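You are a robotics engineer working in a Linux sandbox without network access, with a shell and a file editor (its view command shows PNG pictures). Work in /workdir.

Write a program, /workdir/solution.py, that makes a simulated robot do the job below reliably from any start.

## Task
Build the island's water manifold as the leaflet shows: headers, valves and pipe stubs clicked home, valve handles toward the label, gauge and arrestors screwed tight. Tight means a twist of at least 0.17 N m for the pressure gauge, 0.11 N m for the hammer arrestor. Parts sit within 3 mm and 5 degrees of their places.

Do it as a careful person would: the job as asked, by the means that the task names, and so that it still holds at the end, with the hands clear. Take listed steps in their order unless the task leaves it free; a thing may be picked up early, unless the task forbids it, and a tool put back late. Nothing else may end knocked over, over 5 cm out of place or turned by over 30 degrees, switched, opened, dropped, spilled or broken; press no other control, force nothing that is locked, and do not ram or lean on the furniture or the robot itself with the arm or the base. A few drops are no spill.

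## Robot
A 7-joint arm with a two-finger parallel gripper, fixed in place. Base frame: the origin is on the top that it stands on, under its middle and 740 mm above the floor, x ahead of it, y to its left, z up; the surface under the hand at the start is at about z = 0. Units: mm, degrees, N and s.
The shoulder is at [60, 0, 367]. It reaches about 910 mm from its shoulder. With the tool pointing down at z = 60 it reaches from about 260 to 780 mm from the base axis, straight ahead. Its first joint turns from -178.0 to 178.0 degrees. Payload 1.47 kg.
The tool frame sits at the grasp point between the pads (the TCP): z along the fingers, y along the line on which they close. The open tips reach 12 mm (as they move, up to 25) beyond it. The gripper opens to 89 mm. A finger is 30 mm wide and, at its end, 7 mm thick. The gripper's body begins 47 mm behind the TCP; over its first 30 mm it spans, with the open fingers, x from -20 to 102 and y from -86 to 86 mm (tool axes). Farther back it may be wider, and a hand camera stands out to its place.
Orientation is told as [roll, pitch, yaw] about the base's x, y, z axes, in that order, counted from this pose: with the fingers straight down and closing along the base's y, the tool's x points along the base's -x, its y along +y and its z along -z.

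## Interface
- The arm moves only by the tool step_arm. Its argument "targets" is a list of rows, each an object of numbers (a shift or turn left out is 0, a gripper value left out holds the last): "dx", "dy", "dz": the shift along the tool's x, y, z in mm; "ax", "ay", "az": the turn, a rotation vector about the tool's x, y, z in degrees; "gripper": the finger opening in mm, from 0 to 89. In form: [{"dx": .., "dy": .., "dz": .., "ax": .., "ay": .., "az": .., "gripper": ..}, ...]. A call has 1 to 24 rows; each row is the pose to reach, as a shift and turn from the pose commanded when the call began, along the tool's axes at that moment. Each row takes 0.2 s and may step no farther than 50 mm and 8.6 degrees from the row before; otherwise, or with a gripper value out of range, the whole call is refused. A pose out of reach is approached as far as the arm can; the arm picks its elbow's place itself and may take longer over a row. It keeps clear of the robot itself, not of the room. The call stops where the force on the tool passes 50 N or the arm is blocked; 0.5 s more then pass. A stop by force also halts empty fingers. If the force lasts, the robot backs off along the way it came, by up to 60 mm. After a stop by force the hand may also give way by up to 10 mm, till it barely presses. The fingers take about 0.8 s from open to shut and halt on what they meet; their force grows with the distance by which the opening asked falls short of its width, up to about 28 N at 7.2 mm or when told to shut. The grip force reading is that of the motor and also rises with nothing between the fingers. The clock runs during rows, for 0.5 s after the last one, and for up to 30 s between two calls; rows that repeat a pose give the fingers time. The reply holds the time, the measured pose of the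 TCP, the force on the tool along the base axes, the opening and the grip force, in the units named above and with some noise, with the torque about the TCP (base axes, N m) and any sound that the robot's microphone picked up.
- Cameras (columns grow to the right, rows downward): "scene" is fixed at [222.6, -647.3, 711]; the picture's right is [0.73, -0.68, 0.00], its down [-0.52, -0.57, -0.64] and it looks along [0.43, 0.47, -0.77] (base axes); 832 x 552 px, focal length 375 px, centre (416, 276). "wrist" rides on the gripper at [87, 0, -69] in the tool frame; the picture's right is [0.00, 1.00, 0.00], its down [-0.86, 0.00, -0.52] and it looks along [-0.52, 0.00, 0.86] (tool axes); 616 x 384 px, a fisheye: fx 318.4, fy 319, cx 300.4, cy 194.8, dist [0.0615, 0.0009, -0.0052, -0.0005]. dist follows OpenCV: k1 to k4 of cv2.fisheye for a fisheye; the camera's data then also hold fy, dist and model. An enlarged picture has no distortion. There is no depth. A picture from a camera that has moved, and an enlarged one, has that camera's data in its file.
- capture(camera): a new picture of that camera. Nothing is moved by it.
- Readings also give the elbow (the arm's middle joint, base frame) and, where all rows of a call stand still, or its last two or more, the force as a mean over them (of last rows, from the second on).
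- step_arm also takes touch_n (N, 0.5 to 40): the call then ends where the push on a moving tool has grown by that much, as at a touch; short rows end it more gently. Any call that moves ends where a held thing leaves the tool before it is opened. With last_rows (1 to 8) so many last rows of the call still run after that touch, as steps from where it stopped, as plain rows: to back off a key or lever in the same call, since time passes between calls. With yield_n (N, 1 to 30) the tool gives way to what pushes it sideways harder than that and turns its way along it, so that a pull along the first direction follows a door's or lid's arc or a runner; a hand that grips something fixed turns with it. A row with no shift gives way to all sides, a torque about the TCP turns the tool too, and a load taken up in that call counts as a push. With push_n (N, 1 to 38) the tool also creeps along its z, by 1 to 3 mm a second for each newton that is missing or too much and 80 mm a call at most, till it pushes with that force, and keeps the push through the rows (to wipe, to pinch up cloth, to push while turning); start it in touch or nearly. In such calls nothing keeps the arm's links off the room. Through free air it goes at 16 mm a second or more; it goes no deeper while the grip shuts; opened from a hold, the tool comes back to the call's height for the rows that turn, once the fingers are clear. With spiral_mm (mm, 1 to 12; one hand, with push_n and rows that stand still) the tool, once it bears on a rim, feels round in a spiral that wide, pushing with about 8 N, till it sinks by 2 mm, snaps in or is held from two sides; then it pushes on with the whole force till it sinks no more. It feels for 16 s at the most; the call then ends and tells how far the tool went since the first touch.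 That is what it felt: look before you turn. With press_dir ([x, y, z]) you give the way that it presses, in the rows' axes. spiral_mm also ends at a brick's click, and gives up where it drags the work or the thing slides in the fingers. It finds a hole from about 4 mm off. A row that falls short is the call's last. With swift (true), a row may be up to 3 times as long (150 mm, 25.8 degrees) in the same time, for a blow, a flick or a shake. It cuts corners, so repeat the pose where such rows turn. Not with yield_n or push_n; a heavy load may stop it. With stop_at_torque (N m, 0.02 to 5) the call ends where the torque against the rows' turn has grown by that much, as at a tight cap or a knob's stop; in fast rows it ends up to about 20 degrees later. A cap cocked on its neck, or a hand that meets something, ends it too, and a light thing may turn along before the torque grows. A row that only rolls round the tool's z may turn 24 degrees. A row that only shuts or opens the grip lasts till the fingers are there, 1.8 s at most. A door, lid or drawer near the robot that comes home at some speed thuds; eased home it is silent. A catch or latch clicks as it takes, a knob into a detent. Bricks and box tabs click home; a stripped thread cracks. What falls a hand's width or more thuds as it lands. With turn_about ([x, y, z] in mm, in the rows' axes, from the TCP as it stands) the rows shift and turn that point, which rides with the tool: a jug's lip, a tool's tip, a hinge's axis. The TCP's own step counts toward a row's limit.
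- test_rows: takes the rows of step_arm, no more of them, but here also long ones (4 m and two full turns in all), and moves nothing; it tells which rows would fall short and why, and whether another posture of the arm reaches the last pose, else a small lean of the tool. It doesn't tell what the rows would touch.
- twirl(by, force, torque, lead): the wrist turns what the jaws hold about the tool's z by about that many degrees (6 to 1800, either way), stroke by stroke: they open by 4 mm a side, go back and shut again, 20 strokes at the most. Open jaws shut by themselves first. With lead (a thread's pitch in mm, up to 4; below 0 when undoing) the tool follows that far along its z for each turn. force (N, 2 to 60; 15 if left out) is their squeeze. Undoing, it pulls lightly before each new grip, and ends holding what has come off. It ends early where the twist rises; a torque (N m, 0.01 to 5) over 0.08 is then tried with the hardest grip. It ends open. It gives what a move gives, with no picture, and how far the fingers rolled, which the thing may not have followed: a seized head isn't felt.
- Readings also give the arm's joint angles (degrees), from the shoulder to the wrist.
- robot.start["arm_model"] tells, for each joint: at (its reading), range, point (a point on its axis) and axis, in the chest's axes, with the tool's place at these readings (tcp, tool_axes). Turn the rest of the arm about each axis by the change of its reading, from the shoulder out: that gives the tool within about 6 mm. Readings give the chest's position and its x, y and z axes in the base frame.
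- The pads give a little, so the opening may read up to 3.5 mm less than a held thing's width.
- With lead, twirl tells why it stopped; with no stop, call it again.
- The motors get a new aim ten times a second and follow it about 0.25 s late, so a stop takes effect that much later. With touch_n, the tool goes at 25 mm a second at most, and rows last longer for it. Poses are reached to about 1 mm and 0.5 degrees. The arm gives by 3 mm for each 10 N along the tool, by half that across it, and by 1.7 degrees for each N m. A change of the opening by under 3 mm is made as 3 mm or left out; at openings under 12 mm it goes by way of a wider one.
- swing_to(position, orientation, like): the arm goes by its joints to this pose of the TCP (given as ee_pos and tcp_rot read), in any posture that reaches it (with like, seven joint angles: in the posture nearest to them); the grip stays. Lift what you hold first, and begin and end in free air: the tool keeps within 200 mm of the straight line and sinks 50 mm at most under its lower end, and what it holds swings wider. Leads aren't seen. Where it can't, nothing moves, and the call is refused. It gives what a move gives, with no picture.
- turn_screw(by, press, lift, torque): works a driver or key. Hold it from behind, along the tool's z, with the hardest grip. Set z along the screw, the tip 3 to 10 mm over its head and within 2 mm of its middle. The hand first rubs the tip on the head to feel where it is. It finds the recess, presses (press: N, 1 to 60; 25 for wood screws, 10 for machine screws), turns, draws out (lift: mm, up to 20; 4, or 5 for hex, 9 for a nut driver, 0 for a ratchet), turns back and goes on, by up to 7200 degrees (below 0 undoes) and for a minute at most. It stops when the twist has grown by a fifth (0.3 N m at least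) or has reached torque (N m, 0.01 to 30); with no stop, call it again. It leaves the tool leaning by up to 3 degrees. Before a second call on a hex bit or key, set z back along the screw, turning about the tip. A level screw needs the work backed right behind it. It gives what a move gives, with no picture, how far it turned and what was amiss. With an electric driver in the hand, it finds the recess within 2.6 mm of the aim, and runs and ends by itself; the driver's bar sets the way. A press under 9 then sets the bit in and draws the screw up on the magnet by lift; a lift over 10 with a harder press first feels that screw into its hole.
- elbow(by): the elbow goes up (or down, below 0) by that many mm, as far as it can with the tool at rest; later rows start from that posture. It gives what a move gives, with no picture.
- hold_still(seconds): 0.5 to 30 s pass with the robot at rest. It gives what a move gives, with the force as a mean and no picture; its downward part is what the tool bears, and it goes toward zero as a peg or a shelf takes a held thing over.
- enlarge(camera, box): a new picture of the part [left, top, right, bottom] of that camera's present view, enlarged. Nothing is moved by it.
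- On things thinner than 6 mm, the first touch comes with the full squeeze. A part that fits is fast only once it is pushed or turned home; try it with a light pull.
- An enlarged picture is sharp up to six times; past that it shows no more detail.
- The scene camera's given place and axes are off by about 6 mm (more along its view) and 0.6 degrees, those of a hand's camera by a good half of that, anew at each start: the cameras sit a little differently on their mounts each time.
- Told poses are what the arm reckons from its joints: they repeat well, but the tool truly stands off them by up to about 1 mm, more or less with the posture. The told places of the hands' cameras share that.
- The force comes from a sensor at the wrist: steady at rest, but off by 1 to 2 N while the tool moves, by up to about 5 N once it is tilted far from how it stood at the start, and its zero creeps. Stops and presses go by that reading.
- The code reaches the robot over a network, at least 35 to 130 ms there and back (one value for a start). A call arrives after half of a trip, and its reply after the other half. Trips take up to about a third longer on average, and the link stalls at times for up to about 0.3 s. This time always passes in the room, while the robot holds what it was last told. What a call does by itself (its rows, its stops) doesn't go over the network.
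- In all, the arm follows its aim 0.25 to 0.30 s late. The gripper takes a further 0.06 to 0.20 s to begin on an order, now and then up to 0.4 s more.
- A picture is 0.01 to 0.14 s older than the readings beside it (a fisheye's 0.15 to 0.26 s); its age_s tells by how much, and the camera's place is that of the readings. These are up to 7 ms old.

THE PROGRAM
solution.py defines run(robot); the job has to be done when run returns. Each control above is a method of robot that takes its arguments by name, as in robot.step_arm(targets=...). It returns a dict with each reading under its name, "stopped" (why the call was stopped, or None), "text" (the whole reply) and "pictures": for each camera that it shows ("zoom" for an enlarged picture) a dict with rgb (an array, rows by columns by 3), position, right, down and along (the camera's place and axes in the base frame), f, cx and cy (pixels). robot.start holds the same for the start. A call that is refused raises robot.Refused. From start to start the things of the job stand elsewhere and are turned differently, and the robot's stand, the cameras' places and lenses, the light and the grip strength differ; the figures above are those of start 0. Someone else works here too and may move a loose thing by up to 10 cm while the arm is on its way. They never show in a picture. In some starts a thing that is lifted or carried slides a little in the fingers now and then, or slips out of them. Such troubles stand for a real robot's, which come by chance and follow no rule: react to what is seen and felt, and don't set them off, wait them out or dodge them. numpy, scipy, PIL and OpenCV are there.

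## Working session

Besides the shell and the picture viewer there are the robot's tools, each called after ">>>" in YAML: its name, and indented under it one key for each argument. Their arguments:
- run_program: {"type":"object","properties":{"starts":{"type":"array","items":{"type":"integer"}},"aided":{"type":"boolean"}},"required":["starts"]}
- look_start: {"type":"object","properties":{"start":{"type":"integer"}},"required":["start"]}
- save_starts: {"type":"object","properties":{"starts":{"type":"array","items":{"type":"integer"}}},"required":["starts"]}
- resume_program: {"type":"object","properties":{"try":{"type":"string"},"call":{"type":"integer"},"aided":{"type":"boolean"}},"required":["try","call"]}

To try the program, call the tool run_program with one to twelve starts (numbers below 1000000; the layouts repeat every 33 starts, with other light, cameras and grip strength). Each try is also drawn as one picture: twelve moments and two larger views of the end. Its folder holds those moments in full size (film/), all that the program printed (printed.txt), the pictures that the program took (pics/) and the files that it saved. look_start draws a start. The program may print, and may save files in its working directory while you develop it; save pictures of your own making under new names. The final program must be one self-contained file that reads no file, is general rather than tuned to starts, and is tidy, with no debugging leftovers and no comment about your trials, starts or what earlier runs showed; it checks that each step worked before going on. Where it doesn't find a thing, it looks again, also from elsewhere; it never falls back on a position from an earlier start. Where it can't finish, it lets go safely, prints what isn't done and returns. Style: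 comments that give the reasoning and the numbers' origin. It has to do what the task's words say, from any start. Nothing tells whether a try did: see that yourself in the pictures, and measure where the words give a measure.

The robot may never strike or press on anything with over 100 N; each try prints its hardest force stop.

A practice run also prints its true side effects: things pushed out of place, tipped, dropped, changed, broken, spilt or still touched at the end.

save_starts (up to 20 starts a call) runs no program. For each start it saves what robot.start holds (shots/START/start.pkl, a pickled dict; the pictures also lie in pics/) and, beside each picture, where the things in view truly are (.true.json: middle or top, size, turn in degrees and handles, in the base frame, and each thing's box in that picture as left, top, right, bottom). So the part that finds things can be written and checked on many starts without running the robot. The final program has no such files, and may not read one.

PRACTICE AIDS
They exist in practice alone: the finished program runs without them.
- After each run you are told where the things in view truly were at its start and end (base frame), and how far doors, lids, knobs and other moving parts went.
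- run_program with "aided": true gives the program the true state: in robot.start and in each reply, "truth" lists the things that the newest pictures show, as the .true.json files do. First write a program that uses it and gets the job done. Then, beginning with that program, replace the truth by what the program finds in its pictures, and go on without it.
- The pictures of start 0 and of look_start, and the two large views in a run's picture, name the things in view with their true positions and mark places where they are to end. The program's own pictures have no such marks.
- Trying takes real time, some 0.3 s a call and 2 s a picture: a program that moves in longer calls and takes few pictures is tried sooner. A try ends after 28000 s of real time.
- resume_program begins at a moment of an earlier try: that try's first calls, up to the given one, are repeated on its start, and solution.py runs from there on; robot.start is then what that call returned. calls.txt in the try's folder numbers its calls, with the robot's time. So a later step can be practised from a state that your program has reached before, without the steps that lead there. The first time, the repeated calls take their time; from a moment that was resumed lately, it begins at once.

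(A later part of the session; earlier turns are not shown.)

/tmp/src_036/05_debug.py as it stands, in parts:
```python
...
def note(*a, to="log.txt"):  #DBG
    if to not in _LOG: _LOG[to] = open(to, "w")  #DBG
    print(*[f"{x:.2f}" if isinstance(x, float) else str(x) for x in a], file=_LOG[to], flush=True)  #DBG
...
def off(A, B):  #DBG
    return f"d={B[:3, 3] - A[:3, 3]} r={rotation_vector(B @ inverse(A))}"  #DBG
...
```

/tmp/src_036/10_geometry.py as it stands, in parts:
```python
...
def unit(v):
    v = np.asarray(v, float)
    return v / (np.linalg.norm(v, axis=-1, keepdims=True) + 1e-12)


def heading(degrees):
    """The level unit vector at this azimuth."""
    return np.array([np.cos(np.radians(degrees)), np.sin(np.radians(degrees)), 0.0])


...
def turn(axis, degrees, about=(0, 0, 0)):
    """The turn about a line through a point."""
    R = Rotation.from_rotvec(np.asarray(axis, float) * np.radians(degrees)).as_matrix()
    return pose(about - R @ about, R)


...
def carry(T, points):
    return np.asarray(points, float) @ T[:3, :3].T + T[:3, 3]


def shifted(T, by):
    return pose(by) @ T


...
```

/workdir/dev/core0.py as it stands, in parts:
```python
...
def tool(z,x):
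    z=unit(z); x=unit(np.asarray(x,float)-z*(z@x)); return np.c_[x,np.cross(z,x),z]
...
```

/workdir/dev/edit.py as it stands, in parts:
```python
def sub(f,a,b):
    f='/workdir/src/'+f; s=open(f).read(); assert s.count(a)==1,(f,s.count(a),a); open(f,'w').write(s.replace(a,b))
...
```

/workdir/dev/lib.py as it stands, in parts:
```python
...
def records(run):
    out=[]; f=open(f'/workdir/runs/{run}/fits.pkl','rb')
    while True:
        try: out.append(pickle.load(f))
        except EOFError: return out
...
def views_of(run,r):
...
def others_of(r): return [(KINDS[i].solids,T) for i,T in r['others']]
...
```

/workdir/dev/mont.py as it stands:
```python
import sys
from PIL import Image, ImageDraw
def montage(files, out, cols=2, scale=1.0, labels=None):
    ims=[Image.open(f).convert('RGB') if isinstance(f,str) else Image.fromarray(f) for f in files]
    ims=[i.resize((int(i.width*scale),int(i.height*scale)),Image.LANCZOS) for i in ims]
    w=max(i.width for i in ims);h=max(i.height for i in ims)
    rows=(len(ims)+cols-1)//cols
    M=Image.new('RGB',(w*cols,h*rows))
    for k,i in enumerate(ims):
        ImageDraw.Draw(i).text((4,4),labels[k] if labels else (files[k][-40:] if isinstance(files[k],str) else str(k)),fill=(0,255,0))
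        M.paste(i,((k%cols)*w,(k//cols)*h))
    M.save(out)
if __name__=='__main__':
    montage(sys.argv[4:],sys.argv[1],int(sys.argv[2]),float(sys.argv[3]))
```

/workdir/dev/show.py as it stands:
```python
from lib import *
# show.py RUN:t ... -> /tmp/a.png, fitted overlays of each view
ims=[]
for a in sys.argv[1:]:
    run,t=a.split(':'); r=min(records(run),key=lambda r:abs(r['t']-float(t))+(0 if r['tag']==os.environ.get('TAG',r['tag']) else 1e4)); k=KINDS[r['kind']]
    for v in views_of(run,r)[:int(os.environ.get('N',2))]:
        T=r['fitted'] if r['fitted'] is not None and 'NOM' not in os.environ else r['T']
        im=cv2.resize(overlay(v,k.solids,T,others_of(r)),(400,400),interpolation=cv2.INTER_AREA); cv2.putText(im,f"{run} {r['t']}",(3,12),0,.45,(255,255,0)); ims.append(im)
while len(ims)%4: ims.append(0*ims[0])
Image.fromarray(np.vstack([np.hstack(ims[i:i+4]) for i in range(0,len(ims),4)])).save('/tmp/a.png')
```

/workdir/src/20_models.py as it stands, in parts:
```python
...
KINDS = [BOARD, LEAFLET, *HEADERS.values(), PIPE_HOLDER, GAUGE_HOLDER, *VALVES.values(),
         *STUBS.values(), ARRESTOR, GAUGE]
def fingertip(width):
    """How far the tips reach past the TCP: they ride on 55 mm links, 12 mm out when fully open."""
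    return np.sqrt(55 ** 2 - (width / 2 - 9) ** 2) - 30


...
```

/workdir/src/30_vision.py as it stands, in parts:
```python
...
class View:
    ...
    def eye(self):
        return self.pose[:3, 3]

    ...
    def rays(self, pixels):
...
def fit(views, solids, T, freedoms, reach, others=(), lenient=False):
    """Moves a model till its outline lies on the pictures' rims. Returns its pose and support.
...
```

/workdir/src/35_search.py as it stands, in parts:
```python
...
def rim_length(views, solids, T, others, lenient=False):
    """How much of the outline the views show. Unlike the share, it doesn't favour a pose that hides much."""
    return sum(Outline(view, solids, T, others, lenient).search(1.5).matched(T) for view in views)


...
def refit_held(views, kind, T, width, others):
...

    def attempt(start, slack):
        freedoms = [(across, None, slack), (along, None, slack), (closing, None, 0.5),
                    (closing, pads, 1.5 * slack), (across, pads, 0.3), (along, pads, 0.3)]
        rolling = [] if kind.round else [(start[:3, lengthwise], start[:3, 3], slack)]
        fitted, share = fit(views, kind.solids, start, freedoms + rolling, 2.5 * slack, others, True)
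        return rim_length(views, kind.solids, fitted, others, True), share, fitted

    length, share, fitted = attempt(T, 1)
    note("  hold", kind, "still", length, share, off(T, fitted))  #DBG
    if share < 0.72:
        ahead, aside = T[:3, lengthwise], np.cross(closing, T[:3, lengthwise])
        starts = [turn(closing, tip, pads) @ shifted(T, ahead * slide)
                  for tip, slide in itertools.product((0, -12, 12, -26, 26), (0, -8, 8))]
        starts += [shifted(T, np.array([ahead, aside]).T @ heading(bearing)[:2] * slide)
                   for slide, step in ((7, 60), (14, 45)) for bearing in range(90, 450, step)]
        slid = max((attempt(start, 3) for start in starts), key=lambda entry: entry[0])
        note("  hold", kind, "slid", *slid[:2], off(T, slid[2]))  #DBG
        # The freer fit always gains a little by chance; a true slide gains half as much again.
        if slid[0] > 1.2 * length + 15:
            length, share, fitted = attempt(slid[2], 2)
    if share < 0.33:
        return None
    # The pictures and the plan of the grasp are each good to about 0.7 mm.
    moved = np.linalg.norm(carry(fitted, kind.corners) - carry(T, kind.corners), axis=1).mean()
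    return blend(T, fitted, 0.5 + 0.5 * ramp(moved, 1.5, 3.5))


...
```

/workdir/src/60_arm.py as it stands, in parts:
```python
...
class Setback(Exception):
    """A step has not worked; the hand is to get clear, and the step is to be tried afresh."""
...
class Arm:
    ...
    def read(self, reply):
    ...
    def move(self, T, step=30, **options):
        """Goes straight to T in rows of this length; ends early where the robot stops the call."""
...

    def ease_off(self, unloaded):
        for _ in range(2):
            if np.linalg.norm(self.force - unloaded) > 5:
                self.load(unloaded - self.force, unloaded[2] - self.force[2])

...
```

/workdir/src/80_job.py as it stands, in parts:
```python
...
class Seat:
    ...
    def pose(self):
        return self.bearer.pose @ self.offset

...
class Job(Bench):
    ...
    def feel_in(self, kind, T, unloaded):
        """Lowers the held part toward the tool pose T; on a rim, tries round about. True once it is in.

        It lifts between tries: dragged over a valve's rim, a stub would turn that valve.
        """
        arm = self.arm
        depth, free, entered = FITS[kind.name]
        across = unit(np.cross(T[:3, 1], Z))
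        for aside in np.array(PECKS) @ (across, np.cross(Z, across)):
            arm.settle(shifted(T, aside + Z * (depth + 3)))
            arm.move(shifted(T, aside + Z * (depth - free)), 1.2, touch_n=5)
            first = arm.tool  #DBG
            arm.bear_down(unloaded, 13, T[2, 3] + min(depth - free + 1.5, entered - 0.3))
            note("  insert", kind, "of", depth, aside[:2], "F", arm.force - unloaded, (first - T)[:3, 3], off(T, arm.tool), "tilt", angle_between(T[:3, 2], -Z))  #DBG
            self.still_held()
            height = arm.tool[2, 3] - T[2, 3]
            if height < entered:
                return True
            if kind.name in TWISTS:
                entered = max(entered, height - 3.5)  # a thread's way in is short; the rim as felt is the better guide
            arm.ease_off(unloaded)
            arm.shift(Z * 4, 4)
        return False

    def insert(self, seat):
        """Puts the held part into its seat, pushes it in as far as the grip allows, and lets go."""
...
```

>>> run_program:
  starts: [87,56,57,58,59,60]

```text
start 87: the program ran to its end; ended at 1876 s after 1232 calls; force stops 1, the hardest at 50 N; side effects: none; picture: runs/039_start87/film.png
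truly, at the start (base frame, mm): cold header middle [331.0, 497.0, 31.0], turned 1.0 degrees; hot header middle [400.0, 580.0, 20.0], turned -177.0 degrees; hammer arrestor middle [224.0, 434.0, 13.0], turned 93.0 degrees; hammer arrestor middle [209.0, 748.0, 13.0], turned 148.0 degrees; pressure gauge middle [335.0, 769.0, 26.0], turned 157.0 degrees; blue valve middle [483.0, -94.0, 13.0], turned 27.0 degrees; blue valve middle [415.0, 73.0, 13.0], turned -19.0 degrees; blue valve middle [401.0, 201.0, 13.0], turned -97.0 degrees; red valve middle [330.0, -30.0, 13.0], turned -119.0 degrees; red valve middle [330.0, -267.0, 13.0], turned -133.0 degrees; blue pipe stub middle [204.0, -175.0, 48.0], turned -80.0 degrees; blue pipe stub middle [303.0, -158.0, 48.0], turned -80.0 degrees; blue pipe stub middle [401.0, -141.0, 48.0], turned -80.0 degrees; red pipe stub middle [253.0, -167.0, 48.0], turned -80.0 degrees; red pipe stub middle [352.0, -150.0, 48.0], turned -80.0 degrees; manifold leaflet middle [574.0, 230.0, 133.0], turned -90.0 degrees
truly, at the end (base frame, mm): cold header middle [215.0, 246.0, 52.0], turned -90.0 degrees; hot header middle [315.0, 210.0, 52.0], turned -90.0 degrees; hammer arrestor middle [215.0, 293.0, 109.0], turned 69.0 degrees; hammer arrestor middle [315.0, 293.0, 109.0], turned 75.0 degrees; pressure gauge middle [215.0, 363.0, 86.0], turned 14.0 degrees; blue valve middle [207.0, 235.0, 93.0], turned -89.0 degrees; blue valve middle [207.0, 115.0, 93.0], turned -90.0 degrees; blue valve middle [207.0, 175.0, 93.0], turned -88.0 degrees; red valve middle [308.0, 115.0, 93.0], turned -90.0 degrees; red valve middle [307.0, 175.0, 93.0], turned -90.0 degrees; blue pipe stub middle [215.0, 236.0, 143.0], turned -28.0 degrees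; blue pipe stub middle [215.0, 175.0, 143.0], turned -18.0 degrees; blue pipe stub middle [215.0, 115.0, 143.0], turned -81.0 degrees; red pipe stub middle [315.0, 175.0, 143.0], turned -49.0 degrees; red pipe stub middle [316.0, 115.0, 143.0], turned -98.0 degrees; manifold leaflet middle [574.0, 230.0, 133.0], turned -90.0 degrees
The manifold is built.

start 56: the program ran to its end; ended at 2022 s after 1254 calls; force stops 1, the hardest at 50 N; side effects: none; picture: runs/039_start56/film.png
truly, at the start (base frame, mm): cold header middle [278.0, 29.0, 31.0], turned 8.0 degrees; hot header middle [235.0, 135.0, 31.0], turned -3.0 degrees; hammer arrestor middle [517.0, 135.0, 13.0], turned 41.0 degrees; hammer arrestor middle [399.0, 275.0, 13.0], turned -19.0 degrees; pressure gauge middle [174.0, 292.0, 26.0], turned 2.0 degrees; blue valve middle [330.0, -431.0, 13.0], turned -115.0 degrees; blue valve middle [408.0, -337.0, 13.0], turned -20.0 degrees; blue valve middle [124.0, -355.0, 13.0], turned 161.0 degrees; red valve middle [462.0, -531.0, 13.0], turned 73.0 degrees; red valve middle [300.0, -739.0, 13.0], turned -6.0 degrees; blue pipe stub middle [254.0, -616.0, 48.0], turned -86.0 degrees; blue pipe stub middle [353.0, -609.0, 48.0], turned -86.0 degrees; blue pipe stub middle [453.0, -602.0, 48.0], turned -86.0 degrees; red pipe stub middle [303.0, -613.0, 48.0], turned -86.0 degrees; red pipe stub middle [403.0, -606.0, 48.0], turned -86.0 degrees; pipe holder middle [353.0, -609.0, 15.0], turned -86.0 degrees
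truly, at the end (base frame, mm): cold header middle [215.0, -204.0, 52.0], turned -90.0 degrees; hot header middle [315.0, -240.0, 52.0], turned -90.0 degrees; hammer arrestor middle [215.0, -157.0, 109.0], turned 87.0 degrees; hammer arrestor middle [315.0, -157.0, 109.0], turned 33.0 degrees; pressure gauge middle [214.0, -87.0, 86.0], turned -79.0 degrees; blue valve middle [207.0, -275.0, 93.0], turned -90.0 degrees; blue valve middle [207.0, -334.0, 93.0], turned -91.0 degrees; blue valve middle [207.0, -215.0, 93.0], turned -89.0 degrees; red valve middle [307.0, -275.0, 93.0], turned -90.0 degrees; red valve middle [307.0, -335.0, 93.0], turned -90.0 degrees; blue pipe stub middle [215.0, -215.0, 143.0], turned 141.0 degrees; blue pipe stub middle [215.0, -333.0, 143.0], turned 34.0 degrees; blue pipe stub middle [215.0, -275.0, 143.0], turned 36.0 degrees; red pipe stub middle [315.0, -333.0, 143.0], turned 55.0 degrees; red pipe stub middle [315.0, -275.0, 143.0], turned 37.0 degrees; manifold leaflet middle [561.0, -246.0, 133.0], turned -92.0 degrees
The manifold is built.

start 57: the program ran to its end; ended at 2066 s after 1284 calls; force stops 1, the hardest at 50 N; side effects: none; picture: runs/039_start57/film.png
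truly, at the start (base frame, mm): cold header middle [169.0, 310.0, 31.0], turned -13.0 degrees; hot header middle [323.0, 99.0, 31.0], turned 10.0 degrees; hammer arrestor middle [525.0, 199.0, 12.0], turned 122.0 degrees; hammer arrestor middle [343.0, 38.0, 13.0], turned -99.0 degrees; pressure gauge middle [222.0, -16.0, 26.0], turned 13.0 degrees; blue valve middle [399.0, -278.0, 13.0], turned -39.0 degrees; blue valve middle [257.0, -667.0, 13.0], turned -131.0 degrees; blue valve middle [219.0, -450.0, 13.0], turned 177.0 degrees; red valve middle [522.0, -582.0, 13.0], turned -121.0 degrees; red valve middle [387.0, -403.0, 13.0], turned 176.0 degrees; blue pipe stub middle [225.0, -562.0, 48.0], turned -91.0 degrees; blue pipe stub middle [325.0, -563.0, 48.0], turned -91.0 degrees; blue pipe stub middle [425.0, -565.0, 48.0], turned -91.0 degrees; red pipe stub middle [275.0, -562.0, 48.0], turned -91.0 degrees; red pipe stub middle [375.0, -564.0, 48.0], turned -91.0 degrees; manifold leaflet middle [572.0, -215.0, 133.0], turned -91.0 degrees
truly, at the end (base frame, mm): cold header middle [215.0, -204.0, 52.0], turned -90.0 degrees; hot header middle [315.0, -240.0, 52.0], turned -90.0 degrees; hammer arrestor middle [315.0, -157.0, 109.0], turned -129.0 degrees; hammer arrestor middle [215.0, -157.0, 109.0], turned 106.0 degrees; pressure gauge middle [215.0, -87.0, 86.0], turned 53.0 degrees; blue valve middle [207.0, -275.0, 93.0], turned -90.0 degrees; blue valve middle [207.0, -335.0, 93.0], turned -91.0 degrees; blue valve middle [207.0, -215.0, 93.0], turned -90.0 degrees; red valve middle [307.0, -335.0, 93.0], turned -90.0 degrees; red valve middle [307.0, -275.0, 93.0], turned -91.0 degrees; blue pipe stub middle [215.0, -335.0, 143.0],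 turned -29.0 degrees; blue pipe stub middle [215.0, -275.0, 143.0], turned -166.0 degrees; blue pipe stub middle [215.0, -215.0, 143.0], turned 118.0 degrees; red pipe stub middle [315.0, -275.0, 143.0], turned -32.0 degrees; red pipe stub middle [315.0, -336.0, 143.0], turned 32.0 degrees; manifold leaflet middle [572.0, -215.0, 133.0], turned -91.0 degrees
The manifold is built.

start 58: the program ran to its end; ended at 2152 s after 1287 calls; force stops 0; side effects: none; picture: runs/039_start58/film.png
truly, at the start (base frame, mm): cold header middle [264.0, 251.0, 31.0], turned 2.0 degrees; hot header middle [511.0, 337.0, 20.0], turned 178.0 degrees; hammer arrestor middle [242.0, 436.0, 13.0], turned 32.0 degrees; hammer arrestor middle [168.0, 516.0, 13.0], turned 9.0 degrees; pressure gauge middle [417.0, 541.0, 26.0], turned 61.0 degrees; blue valve middle [583.0, -206.0, 13.0], turned -104.0 degrees; blue valve middle [172.0, -243.0, 13.0], turned -47.0 degrees; blue valve middle [400.0, -3.0, 13.0], turned -174.0 degrees; red valve middle [513.0, -414.0, 13.0], turned 132.0 degrees; red valve middle [364.0, -480.0, 13.0], turned 44.0 degrees; blue pipe stub middle [225.0, -346.0, 48.0], turned -97.0 degrees; blue pipe stub middle [324.0, -359.0, 48.0], turned -97.0 degrees; blue pipe stub middle [423.0, -372.0, 48.0], turned -97.0 degrees; red pipe stub middle [274.0, -353.0, 48.0], turned -97.0 degrees; red pipe stub middle [374.0, -365.0, 48.0], turned -97.0 degrees; manifold leaflet middle [557.0, 57.0, 133.0], turned -84.0 degrees
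truly, at the end (base frame, mm): cold header middle [215.0, 46.0, 52.0], turned -90.0 degrees; hot header middle [315.0, 10.0, 52.0], turned -90.0 degrees; hammer arrestor middle [315.0, 93.0, 109.0], turned -33.0 degrees; hammer arrestor middle [215.0, 93.0, 109.0], turned 87.0 degrees; pressure gauge middle [215.0, 163.0, 86.0], turned -135.0 degrees; blue valve middle [207.0, 35.0, 94.0], turned -91.0 degrees; blue valve middle [207.0, -85.0, 93.0], turned -89.0 degrees; blue valve middle [207.0, -25.0, 93.0], turned -90.0 degrees; red valve middle [307.0, -25.0, 93.0], turned -88.0 degrees; red valve middle [307.0, -85.0, 93.0], turned -91.0 degrees; blue pipe stub middle [215.0, -85.0, 143.0], turned -21.0 degrees; blue pipe stub middle [215.0, -25.0, 143.0], turned -18.0 degrees; blue pipe stub middle [213.0, 36.0, 144.0], turned -118.0 degrees; red pipe stub middle [315.0, -25.0, 143.0], turned -117.0 degrees; red pipe stub middle [315.0, -85.0, 143.0], turned 18.0 degrees; manifold leaflet middle [557.0, 57.0, 133.0], turned -84.0 degrees
The manifold is built.

start 59: the program ran to its end; ended at 2095 s after 1313 calls; force stops 0; side effects: none; picture: runs/039_start59/film.png
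truly, at the start (base frame, mm): cold header middle [352.0, 97.0, 31.0], turned -2.0 degrees; hot header middle [257.0, 187.0, 31.0], turned 5.0 degrees; hammer arrestor middle [441.0, 283.0, 13.0], turned 175.0 degrees; hammer arrestor middle [148.0, 343.0, 13.0], turned -178.0 degrees; pressure gauge middle [453.0, 208.0, 26.0], turned 2.0 degrees; blue valve middle [613.0, -440.0, 13.0], turned -122.0 degrees; blue valve middle [310.0, -659.0, 13.0], turned 141.0 degrees; blue valve middle [101.0, -368.0, 13.0], turned -4.0 degrees; red valve middle [396.0, -308.0, 13.0], turned 33.0 degrees; red valve middle [482.0, -544.0, 13.0], turned -19.0 degrees; blue pipe stub middle [190.0, -533.0, 48.0], turned -81.0 degrees; blue pipe stub middle [289.0, -518.0, 48.0], turned -81.0 degrees; blue pipe stub middle [388.0, -503.0, 48.0], turned -81.0 degrees; red pipe stub middle [239.0, -525.0, 48.0], turned -81.0 degrees; red pipe stub middle [338.0, -511.0, 48.0], turned -81.0 degrees; manifold leaflet middle [553.0, -169.0, 133.0], turned -89.0 degrees
truly, at the end (base frame, mm): cold header middle [215.0, -154.0, 52.0], turned -90.0 degrees; hot header middle [315.0, -190.0, 52.0], turned -90.0 degrees; hammer arrestor middle [315.0, -107.0, 109.0], turned -40.0 degrees; hammer arrestor middle [215.0, -107.0, 109.0], turned -173.0 degrees; pressure gauge middle [215.0, -37.0, 86.0], turned -129.0 degrees; blue valve middle [207.0, -285.0, 93.0], turned -90.0 degrees; blue valve middle [207.0, -225.0, 93.0], turned -89.0 degrees; blue valve middle [207.0, -165.0, 93.0], turned -91.0 degrees; red valve middle [307.0, -285.0, 93.0], turned -89.0 degrees; red valve middle [307.0, -225.0, 93.0], turned -89.0 degrees; blue pipe stub middle [215.0, -165.0, 143.0], turned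 60.0 degrees; blue pipe stub middle [215.0, -225.0, 143.0], turned -173.0 degrees; blue pipe stub middle [215.0, -285.0, 143.0], turned 8.0 degrees; red pipe stub middle [315.0, -225.0, 143.0], turned 98.0 degrees; red pipe stub middle [315.0, -285.0, 143.0], turned -124.0 degrees; manifold leaflet middle [553.0, -169.0, 133.0], turned -89.0 degrees
The manifold is built.

start 60: the program ran to its end; ended at 2939 s after 1758 calls; force stops 0; side effects: none; picture: runs/039_start60/film.png
truly, at the start (base frame, mm): cold header middle [359.0, 89.0, 31.0], turned 0.0 degrees; hot header middle [211.0, 170.0, 31.0], turned -7.0 degrees; hammer arrestor middle [344.0, 51.0, 12.0], turned 67.0 degrees; hammer arrestor middle [187.0, 352.0, 13.0], turned 88.0 degrees; pressure gauge middle [338.0, 340.0, 26.0], turned -36.0 degrees; blue valve middle [495.0, -480.0, 13.0], turned 160.0 degrees; blue valve middle [284.0, -644.0, 13.0], turned 149.0 degrees; blue valve middle [387.0, -142.0, 13.0], turned 14.0 degrees; red valve middle [345.0, -361.0, 13.0], turned -87.0 degrees; red valve middle [74.0, -297.0, 13.0], turned -5.0 degrees; blue pipe stub middle [173.0, -506.0, 48.0], turned -86.0 degrees; blue pipe stub middle [273.0, -499.0, 48.0], turned -86.0 degrees; blue pipe stub middle [373.0, -492.0, 48.0], turned -86.0 degrees; red pipe stub middle [223.0, -502.0, 48.0], turned -86.0 degrees; red pipe stub middle [323.0, -496.0, 48.0], turned -86.0 degrees; pipe holder middle [273.0, -499.0, 15.0], turned -86.0 degrees
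truly, at the end (base frame, mm): cold header middle [215.0, -154.0, 52.0], turned -90.0 degrees; hot header middle [315.0, -190.0, 52.0], turned -90.0 degrees; hammer arrestor middle [315.0, -107.0, 109.0], turned -90.0 degrees; hammer arrestor middle [215.0, -107.0, 109.0], turned -132.0 degrees; pressure gauge middle [215.0, -37.0, 86.0], turned -51.0 degrees; blue valve middle [84.0, -141.0, 13.0], turned 160.0 degrees; blue valve middle [207.0, -285.0, 93.0], turned -91.0 degrees; blue valve middle [207.0, -225.0, 93.0], turned -90.0 degrees; red valve middle [307.0, -225.0, 93.0], turned -90.0 degrees; red valve middle [307.0, -285.0, 93.0], turned -90.0 degrees; blue pipe stub middle [214.0, -224.0, 143.0], turned -161.0 degrees; blue pipe stub middle [273.0, -499.0, 48.0], turned -86.0 degrees; blue pipe stub middle [215.0, -285.0, 143.0], turned 1.0 degrees; red pipe stub middle [315.0, -225.0, 143.0], turned -171.0 degrees; red pipe stub middle [315.0, -284.0, 143.0], turned 34.0 degrees; manifold leaflet middle [576.0, -190.0, 133.0], turned -92.0 degrees
Not done: a blue valve; the hand was held up on its way.
Not done: a blue stub; what it sits on is not in place.
```

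```bash
cd /workdir && dev/sb 039; grep -n -e SETBACK runs/039_start60/log.txt | head -1
```

```text
== 039_start56 END t 2021.90 cpu 360.95 MB 515
SETBACK red valve the part slipped out of the fingers t 1063.20
lost sight of red valve [ 463.8 -522.1   42.3]
SETBACK red stub the part slipped out of the fingers t 1772.60
lost sight of red stub [ 309.1 -496.3  159.9]
== 039_start57 END t 2066.40 cpu 386.92 MB 510
== 039_start58 END t 2151.90 cpu 513.02 MB 542
== 039_start59 END t 2095.10 cpu 410.13 MB 500
SETBACK red valve the fingers met something on their way to the red valve t 1277.40
lost sight of red valve [ 404.4 -304.1   13.2]
SETBACK red valve something is no longer where it was t 1290.10
== 039_start60 END t 2938.50 cpu 542.42 MB 501
lost sight of blue valve [ 216.5 -164.    92.1]
SETBACK blue valve the blue valve has not stayed in its seat t 1156.80
SETBACK blue valve the hand was held up on its way t 1399.20
SETBACK blue valve the hand was held up on its way t 1521.00
SETBACK blue valve the hand was held up on its way t 1644.00
SETBACK blue valve the hand was held up on its way t 1756.60
SETBACK blue valve the hand was held up on its way t 1873.90
SETBACK blue valve the hand was held up on its way t 1987.80
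SETBACK blue valve the hand was held up on its way t 2108.70
SETBACK blue valve the hand was held up on its way t 2198.40
== 039_start87 END t 1875.50 cpu 333.08 MB 528
183:SETBACK blue valve the blue valve has not stayed in its seat t 1156.80
```

```bash
cd /workdir && sed -n 160,235p runs/039_start60/log.txt | grep -v candidate | cut -c1-165
```

```text
  touch d=[-0.1 -0.2  8.1] r=[0.  0.2 0. ] [-0.  -0.3 -0.3] tilt 0.00 w 13.20
   ! 994.50 step_arm  {'heard': 'snap'}
  pressed d=[ 0.1 -1.8  1.9] r=[-0.4 -0.1  0.1] [ 0.9 -0.8 10.6] 1
  measure red valve 1 0.92 d=[-1.   0.6  0.9] r=[ 0.1 -0.1  4.6]
  spin 4.63
  swivel -4.63 tilt 0.00 w 26.00 [-0.  -1.   1.2]
  measure red valve 1 0.89 d=[-0.5  0.5  1. ] r=[-0.5 -0.1  0.2]
  spin 0.26
DONE red valve t 1024.80 cpu 220.39
plan blue valve [ 488.6 -477.6   13.2] 1.98 t 1034.30
  pick blue valve [ 488.  -477.5   12.8] alone d=[-1.3 -0.  -0.1] r=[0.7 1.3 0. ] both d=[-0.7  0.2 -0.4] r=[ 0.2  0.2 -1. ]
  gripped 25.20 of 26.30 aim [ 0.1 -0.3  0.5] F [-0.1  0.2  1.3] tilt 22.26 open 32
  sight blue header 0.95 d=[-0.6 -0.2  0. ] r=[0. 0. 0.]
  hold blue valve still 33.73 0.31 d=[0.4 0.5 0.2] r=[ 0.2 -0.  -0. ]
  hold blue valve slid 62.53 0.52 d=[ -0.7  10.1 -10.8] r=[ 2.4  0.2 -0.2]
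  insert blue valve of 20 [0. 0.] F [-0.  -0.  -0.1] [ 0.2  0.1 14.5] d=[ 0.3  0.  12.3] r=[-0.   0.1  0. ] tilt 67.40
  pushed d=[-0.2  0.7  8.2] r=[0.8 0.2 0.1] [ 1.2 -3.2 21. ] 0
  touch d=[ 0.3 -0.6 -3.7] r=[ 0.1 -0.1  0.2] [-0.1 -0.2 -0.1] tilt 0.00 w 13.20
  pressed d=[ 0.3 -0.6 -3.7] r=[ 0.1 -0.1  0.2] [-0.1 -0.2 -0.1] 0
  measure blue valve 1 0.00 d=[ 0.2 -0.1  0.1] r=[-0.  -0.1  0.4]
  measure blue valve 2 0.11 d=[-0.7 -0.6  0.1] r=[-0.1  0.1 35.5]
  measure blue valve 3 0.05 d=[ 0.8 -1.1  0.8] r=[ 0.1  0.  32. ]
lost sight of blue valve [ 216.5 -164.    92.1]
SETBACK blue valve the blue valve has not stayed in its seat t 1156.80
  measure blue valve 1 0.00 d=[-0.6 -0.5 -0.2] r=[-0.  -0.1  0. ]
  measure blue valve 2 0.00 d=[-0.5 -1.6  0.6] r=[-0.1 -0.2  0.1]
  measure blue valve 3 0.00 d=[-0.8  0.9 -1.2] r=[-0.2 -0.3 -0.1]
found blue valve 0 of 1
found blue valve 0 of 1
found blue valve 0 of 1
found blue valve 0 of 1
found blue valve 0 of 1
found blue valve 0 of 1
found blue valve 0 of 1
found blue valve 0 of 1
found blue valve 0 of 1
plan red valve [  83.3 -297.3   13.2] 3.54 t 1224.20
  pick red valve [  82.9 -297.3   13.4] alone d=[-0.6  0.1  0. ] r=[ 0.3  1.8 -0.2] both d=[-0.4  0.   0.2] r=[ 0.1 -0.4 -0.4]
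  gripped 25.20 of 26.30 aim [-0.  -0.2 -0.3] F [ 0.  -0.1  1.7] tilt 22.29 open 32
  sight red header 0.69 d=[-2.8 -0.1  0. ] r=[0. 0. 0.]
  hold red valve still 174.85 0.76 d=[ 0.2  1.  -1.1] r=[ 0.3 -0.   0.2]
   ! 1265.10 step_arm {'touch_n': 5} {'stopped': 'stopped in row 8: the force on the tool changed by as much as was asked; the commanded pos'}
  insert red valve of 20 [0. 0.] F [-0.  -2.9  5.7] [ 0.1 -0.8 18.1] d=[-0.6 -0.1 12.6] r=[-0.  -0.1  0.1] tilt 69.83
  pushed d=[-1.2 -0.1  4.8] r=[ 0.9 -0.3  0.1] [ 0.2 -1.5 22. ] 0
   ! 1307.90 step_arm {'touch_n': 4} {'stopped': 'stopped in row 17: the force on the tool changed by as much as was asked; the commanded po'}
  touch d=[ 0.4 -0.   6.4] r=[ 0.  -0.1  0. ] [-0.2 -0.1  0.4] tilt 0.00 w 13.20
   ! 1314.30 step_arm  {'heard': 'snap'}
  pressed d=[-0.2 -0.   1.9] r=[-0.4 -0.3  0. ] [-0.3  0.4 18. ] 1
  measure red valve 1 0.90 d=[-0.8 -0.2  0.2] r=[0.1 0.  2.2]
  spin 2.23
DONE red valve t 1325.70 cpu 267.22
  measure blue valve 1 0.00 d=[-0.7 -1.4 -0.8] r=[-0.   0.1  0.1]
  measure blue valve 2 0.00 d=[-0.6 -2.   0.9] r=[-0.1 -0.1  0.1]
  measure blue valve 3 0.00 d=[-0.9  0.8 -1.2] r=[-0.2 -0.2 -0.3]
plan blue valve [ 396.  -139.7   13.1] 5.21 t 1351.10
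  pick blue valve [ 396.1 -139.9   13. ] alone d=[ 0.3 -0.2  0. ] r=[ 0.5 -1.8 -0. ] both d=[ 0.2 -0.2 -0.1] r=[ 0.4 -1.9  0. ]
  gripped 26.00 of 26.30 aim [-1.2 -0.2  0.2] F [0.3 0.1 1.6] tilt 52.86 open 32
  sight blue header 0.61 d=[-1.8 -0.6 -0. ] r=[0. 0. 0.]
```

```bash
cd /workdir && sed -n 236,250p runs/039_start60/log.txt | grep -v candidate | cut -c1-165; grep "hold" runs/039_start60/log.txt | tail -12 | cut -c1-100;  cat > /tmp/t1.py <<'EOF'
from lib import *
for r in records('039_start60'):
    if r['tag'] in ('hold','sight') and 1030<r['t']<1400: print(r['tag'],r['t'])
EOF
dev/py /tmp/t1.py; awk '$1>1080 && $1<1112' runs/039_start60/trace.txt | cut -c1-175
```

```text
  hold blue valve still 136.58 0.76 d=[-0.1 -0.9 -0.8] r=[-0.6  0.  -0.2]
   ! 1397.00 step_arm {'touch_n': 6} {'stopped': 'stopped in row 6: the force on the tool changed by as much as was asked; the commanded pos'}
   ! 1398.10 step_arm {'touch_n': 6} {'stopped': 'stopped in row 1: the force on the tool changed by as much as was asked; the commanded pos'}
   ! 1399.20 step_arm {'touch_n': 6} {'stopped': 'stopped in row 1: the force on the tool changed by as much as was asked; the commanded pos'}
SETBACK blue valve the hand was held up on its way t 1399.20
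  hold blue valve still 67.04 0.42 d=[0.7 1.1 0.8] r=[ 0.2  0.  -0.2]
  hold blue valve slid 128.59 0.86 d=[1.5 1.4 1.8] r=[-2.   6.8  0.2]
  set down blue valve [  16.7 -289.5   16.1] short by -1.24 [0.3 0.4 0.7]
  measure blue valve 1 0.08 d=[-0.4 -0.3  0.1] r=[ 0.   0.  48.5]
  measure blue valve 2 0.07 d=[ 0.4 -1.2  0.1] r=[-0.  -0.1 45. ]
  measure blue valve 3 0.06 d=[ 0.4 -1.1  0.1] r=[-0.  -0.1 45. ]
plan blue valve [  17.9 -289.1   13.2] 1.91 t 1474.00
  pick blue valve [  17.1 -289.3   12.6] alone d=[-1.2 -1.1 -0. ] r=[0.2 0.4 0.1] both d=[-0.8 -0.2 -0.5] r=[ 0.2  0.7 -0.9]
  gripped 26.00 of 26.30 aim [-0.1  0.3  0.5] F [0.3 0.2 1. ] tilt 22.27 open 32
  sight blue header 0.69 d=[-0.9 -0.1 -0. ] r=[0. 0. 0.]
  hold blue valve slid 69.68 0.68 d=[-1.6 -2.8 -0.3] r=[-6.6  3.4  1.1]
  hold blue valve still 105.61 0.82 d=[-0.5  0.  -0.7] r=[-0.   0.2 -0. ]
  hold blue valve still 58.70 0.41 d=[0.7 0.9 0.4] r=[ 0.1  0.3 -0.2]
  hold blue valve slid 122.92 0.80 d=[1.4 1.9 1.3] r=[ 4.1 -5.8 -0.4]
  hold blue valve still 91.99 0.64 d=[ 0.3  0.7 -0.8] r=[ 0.5 -0.1 -0. ]
  hold blue valve slid 97.45 0.65 d=[ 0.3  1.2 -0.7] r=[ 0.4 -0.1  0.4]
  hold blue valve still 41.29 0.48 d=[0.4 0.8 0.2] r=[ 0.4 -0.1 -0. ]
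  hold blue valve slid 52.69 0.53 d=[  0.7   6.4 -10.9] r=[-0.6 -0.   0.6]
  hold blue stub still 133.62 0.92 d=[-0.3  1.9 -0.1] r=[ 1.7  0.6 -0. ]
  hold blue stub still 116.11 0.80 d=[ 1.1 -0.1 -0.3] r=[-0.1 -0.4 -0. ]
  hold red stub still 115.67 0.74 d=[ 1.5  1.1 -0.4] r=[ 1.2 -1.  -0. ]
  hold red stub still 98.50 0.77 d=[ 2.7  0.7 -0.2] r=[ 0.1 -1.8  0. ]
sight 1069.9
hold 1071.2
sight 1257.2
hold 1258.5
sight 1393.0
hold 1394.4
1080.60 hold_still   [ 218.8 -194.   164. ] e [ 0.2 -0.1  0.4] F [0.  0.1 0.5] M [-19.  -2.   4.] w 25.20 q [ -96   35   30  121    5   92 -159] 
1081.60 step_arm 2 {'touch_n': 6} [ 219.  -193.9  158.9] e [0.4 0.  0.3] F [0.1 0.1 0.3] M [-17.  -2.   5.] w 25.20 q [ -96   36   30  121    4   92 -159] 
1083.80 step_arm 8 {'touch_n': 5} [ 218.8 -193.8  150.1] e [0.2 0.1 0.5] F [0.  0.3 0.4] M [-18.  -2.   5.] w 25.20 q [ -95   38   30  120    4   91 -159] 
1084.70 step_arm 1  [ 218.9 -193.9  147.9] e [ 0.4 -0.4 -0.3] F [0.  0.1 0.4] M [-19.  -2.   5.] w 25.20 q [ -95   38   30  120    4   90 -159] 
1085.50 step_arm 1  [ 218.6 -193.8  146.9] e [ 0.1 -0.7  0.1] F [-0.2  0.1  0.5] M [-19.  -4.   1.] w 25.20 q [ -95   38   30  120    4   90 -159] 
1086.40 step_arm 1  [ 217.9 -193.3  145.8] e [-0.5 -0.6  0.4] F [-0.1  0.1  0.3] M [-17.  -4.   2.] w 25.20 q [ -95   38   30  120    4   90 -159] 
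1087.20 step_arm 1  [ 218.6 -192.2  144.6] e [0.2 0.1 0.6] F [-0.2  0.3  0.6] M [-21.  -4.   2.] w 25.20 q [ -95   38   30  121    4   90 -159] 
1088.00 step_arm 1  [ 218.6 -192.5  144.3] e [ 0.3 -0.7  1.6] F [-0.1 -0.1  3.8] M [-15.  -3.   1.] w 25.20 q [ -95   38   30  120    4   90 -159] 
1089.10 step_arm 2  [ 218.4 -192.5  144.3] e [ 0.7 -1.4  1.4] F [ 0.8 -2.5 11.6] M [-7. -3. -2.] w 25.20 q [ -95   38   29  120    4   90 -159] 
1089.90 step_arm 1  [ 218.4 -192.7  144.2] e [ 0.5 -0.8  1.2] F [ 1.  -3.  14.5] M [ 2. -1. -1.] w 25.20 q [ -95   38   29  120    4   90 -159] 
1090.80 step_arm 1  [ 218.2 -192.7  144.2] e [-0.1  0.   1.2] F [ 2.2 -3.6 18.1] M [ 4. -3. -1.] w 25.20 q [ -95   39   29  120    4   90 -159] 
1091.60 step_arm 1  [ 218.3 -193.2  143.8] e [-0.1 -0.2  1.8] F [ 1.2 -3.3 21.1] M [16.  5. -1.] w 25.20 q [ -95   39   29  120    4   90 -159] 
1092.50 step_arm 1  [ 218.4 -193.2  143.8] e [-0.1  0.6  0.4] F [ 1.1 -3.1 21.4] M [18.  8.  2.] w 25.20 q [ -95   39   29  120    4   91 -159] 
1093.30 step_arm 1  [ 218.4 -193.2  143.8] e [-0.2  1.2  0.8] F [ 1.2 -3.1 21.5] M [17.  8.  3.] w 25.20 q [ -95   39   29  120    4   91 -159] 
1094.80 step_arm 4  [ 219.2 -194.9  143.6] e [-1.2  2.2 -4. ] F [-0.4  1.5  8. ] M [7. 5. 1.] w 25.20 q [ -95   39   29  119    4   91 -158] 
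1095.60 step_arm 1  [ 219.2 -194.9  143.7] e [-0.5  0.7 -1.1] F [-0.4  1.9  4.5] M [0. 1. 0.] w 25.20 q [ -95   39   29  120    4   91 -159] 
1097.10 step_arm 1  [ 219.1 -194.9  143.6] e [-0.1  0.  -0.1] F [-0.2  0.3  1.1] M [-18.  -4.   1.] w 31.20 q [ -95   39   29  120    4   91 -159] 
1098.70 step_arm 5 {'touch_n': 12} [ 220.  -195.7  162.4] e [ 0.7 -0.8 -1.3] F [-0.4  0.2  0.9] M [-16.  -5.  -1.] w 31.20 q [ -96   36   30  120    5   92 -159] 
1101.40 step_arm 4 {'touch_n': 12} [ 220.2 -195.7  212.2] e [ 0.  -0.  -0.2] F [-0.2  0.4  0.8] M [-15.  -4.   1.] w 31.20 q [ -97   28   32  121    8   99 -159] 
1105.90 step_arm 1  [ 220.1 -195.7  212. ] e [-0.1 -0.  -0.4] F [-0.2  0.4  0.8] M [-17.  -5.  -1.] w 20.40 q [ -97   28   32  121    8   99 -159] 
1107.70 swing_to   [ 166.9 -346.9  173.6] e [-0.  -0.2  0.4] F [-0.2  0.2  1.1] M [-11. -11.   2.] w 20.40 q [-102   17   38  126  -23   69 -115] 
1109.40 swing_to   [ 212.3 -474.5  245.4] e [ 0.6 -0.2  0.7] F [-0.3 -0.1  1.3] M [  5. -11.   5.] w 20.40 q [-104    6   40  131  -53   40  -71] 
1111.10 swing_to   [ 317.6 -456.3  301.7] e [-0.3 -0.   0.1] F [ 0.1 -0.1  1.5] M [11.  7.  2.] w 20.40 q [-115   -5   52  137  -85   10  -27] 
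```

```bash
cd /workdir && TAG=hold dev/py dev/show.py 039_start60:1071.2 && cp /tmp/a.png /tmp/b.png && TAG=sight dev/py dev/show.py 039_start60:1393 && cp /tmp/a.png /tmp/c.png && cat > /tmp/t1.py <<'EOF'
from lib import *
R=[r for r in records('039_start60') if r['tag']=='measure' and 1130<r['t']<1160]
V=views_of('039_start60',R[-1])
b=np.array(Image.open('/tmp/b.png'))[:,:800]; c=np.array(Image.open('/tmp/c.png'))[:,:400]
Image.fromarray(np.vstack([np.hstack([b,c]),np.hstack([cv2.resize(np.uint8(np.clip(v.rgb,0,255)),(400,400),interpolation=cv2.INTER_AREA) for v in V])])).save('/tmp/a.png')
EOF
dev/py /tmp/t1.py
```

```text
(no output)
```

View /tmp/a.png

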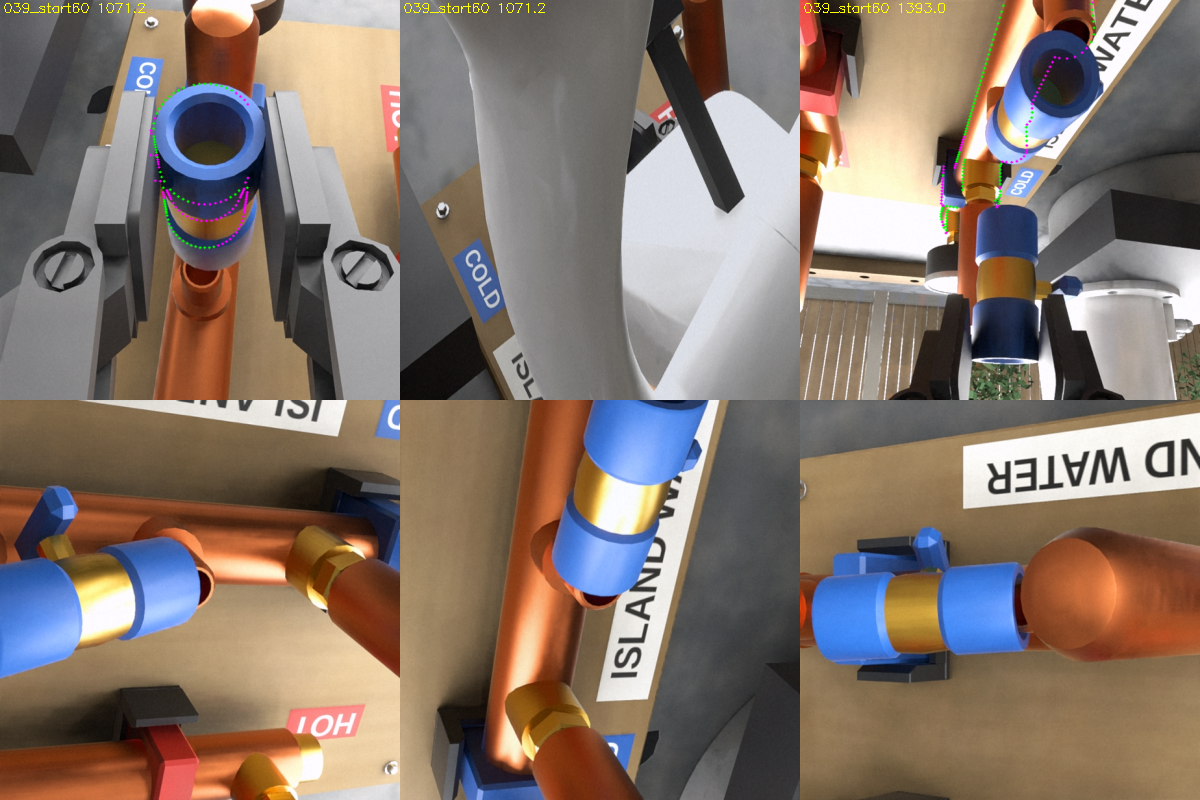

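```bash
cd /workdir && cat > /tmp/t1.py <<'EOF'
from lib import *
R=[r for r in records('039_start60') if r['tag']=='measure' and 1130<r['t']<1160]
r=R[-1]; V=views_of('039_start60',r); k=KINDS[r['kind']]
print(r['T'][:3,3],[v.rgb.shape for v in V])
px=np.array([(105,610-400),(620-400,497-400),(912-800,612-400)])
A=np.zeros((3,3));b=np.zeros(3)
for v,p in zip(V,px):
    d=v.rays(p*v.size/400); M=np.eye(3)-np.outer(d,d); A+=M; b+=M@v.eye
c=np.linalg.solve(A,b); print(c)
best=max((fit(V,k.solids[:3],pose(c)@turn(heading(a),t),[(X,None,9),(Y,None,9),(Z,None,9),(X,c,20),(Y,c,20)],8,others_of(r)) for a in (0,90,180,270) for t in (0,30,60)),key=lambda e:e[1])
print(best[0][:3,3],best[0][:3,2],best[1])
EOF
dev/py /tmp/t1.py; grep -n -e "^plan blue valve" -e "found blue valve 1" -e DONE runs/039_start60/log.txt | sed -n 6,30p | cut -c1-100
```

```text
[ 216.5 -164.    92.1] [(616, 616, 3), (616, 616, 3), (616, 616, 3)]
[ 219.  -193.7   93.5]
[ 218.1 -196.3   87.7] [ 0.1 -0.9  0.4] 0.6780223886347093
168:DONE red valve t 1024.80 cpu 220.39
169:plan blue valve [ 488.6 -477.6   13.2] 1.98 t 1034.30
228:DONE red valve t 1325.70 cpu 267.22
232:plan blue valve [ 396.  -139.7   13.1] 5.21 t 1351.10
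247:plan blue valve [  17.9 -289.1   13.2] 1.91 t 1474.00
264:plan blue valve [ 277.9 -640.6   13.2] 5.29 t 1593.40
281:plan blue valve [  18.4 -408.8   13.1] 1.92 t 1704.60
301:plan blue valve [437.9 130.7  13.2] 2.24 t 1825.30
316:plan blue valve [  17.1 -409.8   13.2] 2.33 t 1938.20
332:plan blue valve [  17.6 -530.1   13.2] 2.46 t 2055.70
345:plan blue valve [558.4 191.4  13.2] 0.58 t 2154.00
360:plan blue valve [555.5 185.6  13.1] 1.93 t 2259.70
377:DONE blue valve t 2369.10 cpu 455.64
378:plan blue valve [  17.9 -410.2   13.2] 1.82 t 2374.30
392:DONE blue valve t 2469.80 cpu 465.04
404:DONE blue stub t 2551.40 cpu 486.48
416:DONE blue stub t 2650.70 cpu 514.56
428:DONE red stub t 2739.50 cpu 523.20
446:DONE red stub t 2894.50 cpu 535.61
449:DONE blue valve t 2903.40 cpu 537.27
452:DONE blue valve t 2908.60 cpu 538.60
455:DONE red valve t 2922.90 cpu 540.72
458:DONE red valve t 2930.50 cpu 542.22
```

```bash
cd /workdir && cat > /tmp/t1.py <<'EOF'
from lib import *
import re,collections
run='039_start60'
r=[r for r in records(run) if r['tag']=='hold' and abs(r['t']-1071.2)<.1][0]; V=views_of(run,r); kind=KINDS[r['kind']]; T=r['T']; others=others_of(r)
across, closing, along = V[0].carrier[:3, :3].T
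pads = carry(V[0].carrier, Z * (fingertip(r['width']) - 8))
def attempt(start, slack):
    fr = [(across, None, slack), (along, None, slack), (closing, None, 0.5),(closing, pads, 1.5 * slack), (across, pads, 0.3), (along, pads, 0.3),(start[:3,2], start[:3, 3], slack)]
    f, s = fit(V[:1], kind.solids, start, fr, 2.5 * slack, others, True)
    return rim_length(V[:1], kind.solids, f, others, True), s, f
rng=np.random.default_rng(0); out=[]
for i in range(150):
    S=turn(closing,rng.uniform(-35,35),pads)@shifted(T,across*rng.uniform(-15,15)+along*rng.uniform(-15,15)); out.append(attempt(S,3))
out.sort(key=lambda e:-e[0])
for l,s,f in out[:40:4]: print(round(l),round(s,2),off(T,f))
print(T[:3,2],along,across)
D=collections.defaultdict(list)
for f in glob.glob('/workdir/runs/03[5-9]_*/log.txt'):
    L=open(f).read().split('\n')
    for a,b in zip(L,L[1:]):
        m=re.match(r'  hold (.*) still (\S+) (\S+)',a)
        if m:
            s=float(m[3]); n=re.match(r'  hold (.*) slid (\S+) (\S+)',b)
            if n and float(n[2])>1.2*float(m[2])+15: D[m[1].split()[-1]+' slid'].append(float(n[3]))
            else: D[m[1].split()[-1]].append(s)
for k,v in sorted(D.items()): print(k,len(v),np.sort(v)[:10].round(2).tolist())
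EOF
export OMP_NUM_THREADS=1 OPENBLAS_NUM_THREADS=1; dev/py /tmp/t1.py
```

```text
59 0.51 d=[ -0.9  11.  -12.8] r=[2.9 0.2 0.6]
50 0.54 d=[0.6 1.8 4.7] r=[9.  0.9 1.5]
48 0.45 d=[ -0.7   8.7 -13.8] r=[ 8.1  0.9 -1. ]
44 0.47 d=[0.1 3.  0.7] r=[10.1  1.2 -0.6]
43 0.32 d=[ -0.3   4.8 -10.4] r=[-9.1 -1.2 -0.7]
42 0.36 d=[ 0.8 -5.6  2.1] r=[-20.5  -2.4   0. ]
40 0.3 d=[-1.7 15.5  2.6] r=[-0.  -0.1  0.8]
39 0.26 d=[-1.9 15.2  7.5] r=[-7.5 -0.9 -0.4]
38 0.35 d=[ 0.6  1.7 -2.2] r=[-2.3 -0.7 -2.2]
36 0.38 d=[0.6 0.6 7.1] r=[8.6 1.  1. ]
[ 0. -0.  1.] [-0.1  0.9 -0.3] [-0.   0.3  0.9]
arrestor 42 [0.51, 0.57, 0.57, 0.58, 0.59, 0.59, 0.67, 0.68, 0.7, 0.71]
gauge 18 [0.45, 0.5, 0.51, 0.52, 0.56, 0.56, 0.57, 0.58, 0.59, 0.59]
gauge slid 5 [0.7, 0.77, 0.77, 0.79, 0.87]
header 50 [0.56, 0.56, 0.62, 0.68, 0.69, 0.7, 0.7, 0.7, 0.71, 0.71]
stub 106 [0.49, 0.59, 0.61, 0.62, 0.62, 0.63, 0.63, 0.65, 0.66, 0.66]
stub slid 2 [0.67, 0.82]
valve 128 [0.37, 0.46, 0.48, 0.51, 0.51, 0.51, 0.52, 0.52, 0.53, 0.53]
valve slid 11 [0.52, 0.68, 0.7, 0.7, 0.73, 0.74, 0.77, 0.8, 0.81, 0.84]
```

```bash
cd /workdir && for d in runs/03[3-9]_*; do grep -A1 "SETBACK.*slipped" $d/log.txt | grep "lost sight" | sed "s|^|${d##*/} |"; done | cut -c1-90; ls -d runs/03[3-9]_* | wc -l; cat runs/03[5-9]_*/log.txt | awk '/insert/{k=$2" "$3; if($2=="gauge"||$2=="arrestor")k=$2; else k=$3} /pushed/{n[k" "$NF]++} END{for(i in n)print i,n[i]}' | sort
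```

```text
033_start1 lost sight of arrestor [406.1  92.3  80.3]
033_start12 lost sight of red stub [ 337.2 -527.2  163.1]
034_start1 lost sight of blue valve [ 344.6 -404.3   83.7]
034_start4 lost sight of red header [266.8 141.2  37. ]
036_start15 lost sight of red valve [ 106.4 -530.7   82.3]
036_start16 lost sight of arrestor [481.1 364.6  41.7]
036_start16 lost sight of blue valve [ 308.4 -501.1   30.8]
037_start46 lost sight of blue valve [ 218.7 -330.1  200.8]
037_start46 lost sight of red valve [ 358.5 -540.5  147.1]
037_start53 lost sight of red header [463.7 121.2  53.6]
037_start53 lost sight of red valve [ 146.1 -560.2   99.7]
037_start53 lost sight of blue stub [ 411.5 -488.8  222.9]
039_start56 lost sight of red valve [ 463.8 -522.1   42.3]
039_start56 lost sight of red stub [ 309.1 -496.3  159.9]
37
arrestor 0 41
gauge 0 21
header 0 19
header 1 23
stub 0 31
stub 1 74
valve 0 71
valve 1 35
```

```bash
cd /workdir && cat > /tmp/e1.py <<'EOF'
from edit import *
sub('35_search.py','''            length, share, fitted = attempt(slid[2], 2)
    if share < 0.33:
        return None
''','''            length, share, fitted = attempt(slid[2], 2)
            least = 0.6  # among so many tries, a wrong one may reach a half
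    if share < least:
        return None
''')
sub('35_search.py','''    length, share, fitted = attempt(T, 1)
''','''    (length, share, fitted), least = attempt(T, 1), 0.33
''')
sub('60_arm.py','''    def ease_off(self, unloaded):''','''    def caught(self):
        """Whether what the fingers hold is kept from going sideways, as it is in a hole, but not on a rim."""
        middle, across, forces = shifted(self.aim, Z), unit(self.tool[:3, 1] * (1, 1, 0)), []
        for side in (1, -1):
            self.move(shifted(middle, 2.5 * side * across), 0.8, touch_n=5 * (2 - side) / 1.5)
            forces.append(self.force @ across)
            note("  side", side, (self.tool - middle)[:3, 3] @ across, self.force)  #DBG
        self.move(middle, 1)
        return forces[1] - forces[0] > 3

    def ease_off(self, unloaded):''')
sub('60_arm.py','0.8, touch_n=5 * (2 - side) / 1.5)','1, touch_n=8)')
sub('80_job.py','''        arm.ease_off(unloaded)
        # A valve's gripping end''','''        arm.ease_off(unloaded)
        # The height can deceive, where the part has slid in the fingers; on a rim it would topple.
        if arm.snaps == snaps and thing.kind.name != "header" and not arm.caught():
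            raise Setback(f"the {thing.kind} stands on the rim of its seat")
        # A valve's gripping end''')
EOF
dev/py /tmp/e1.py; python3 dev/build.py
```

```text
2657 lines
```

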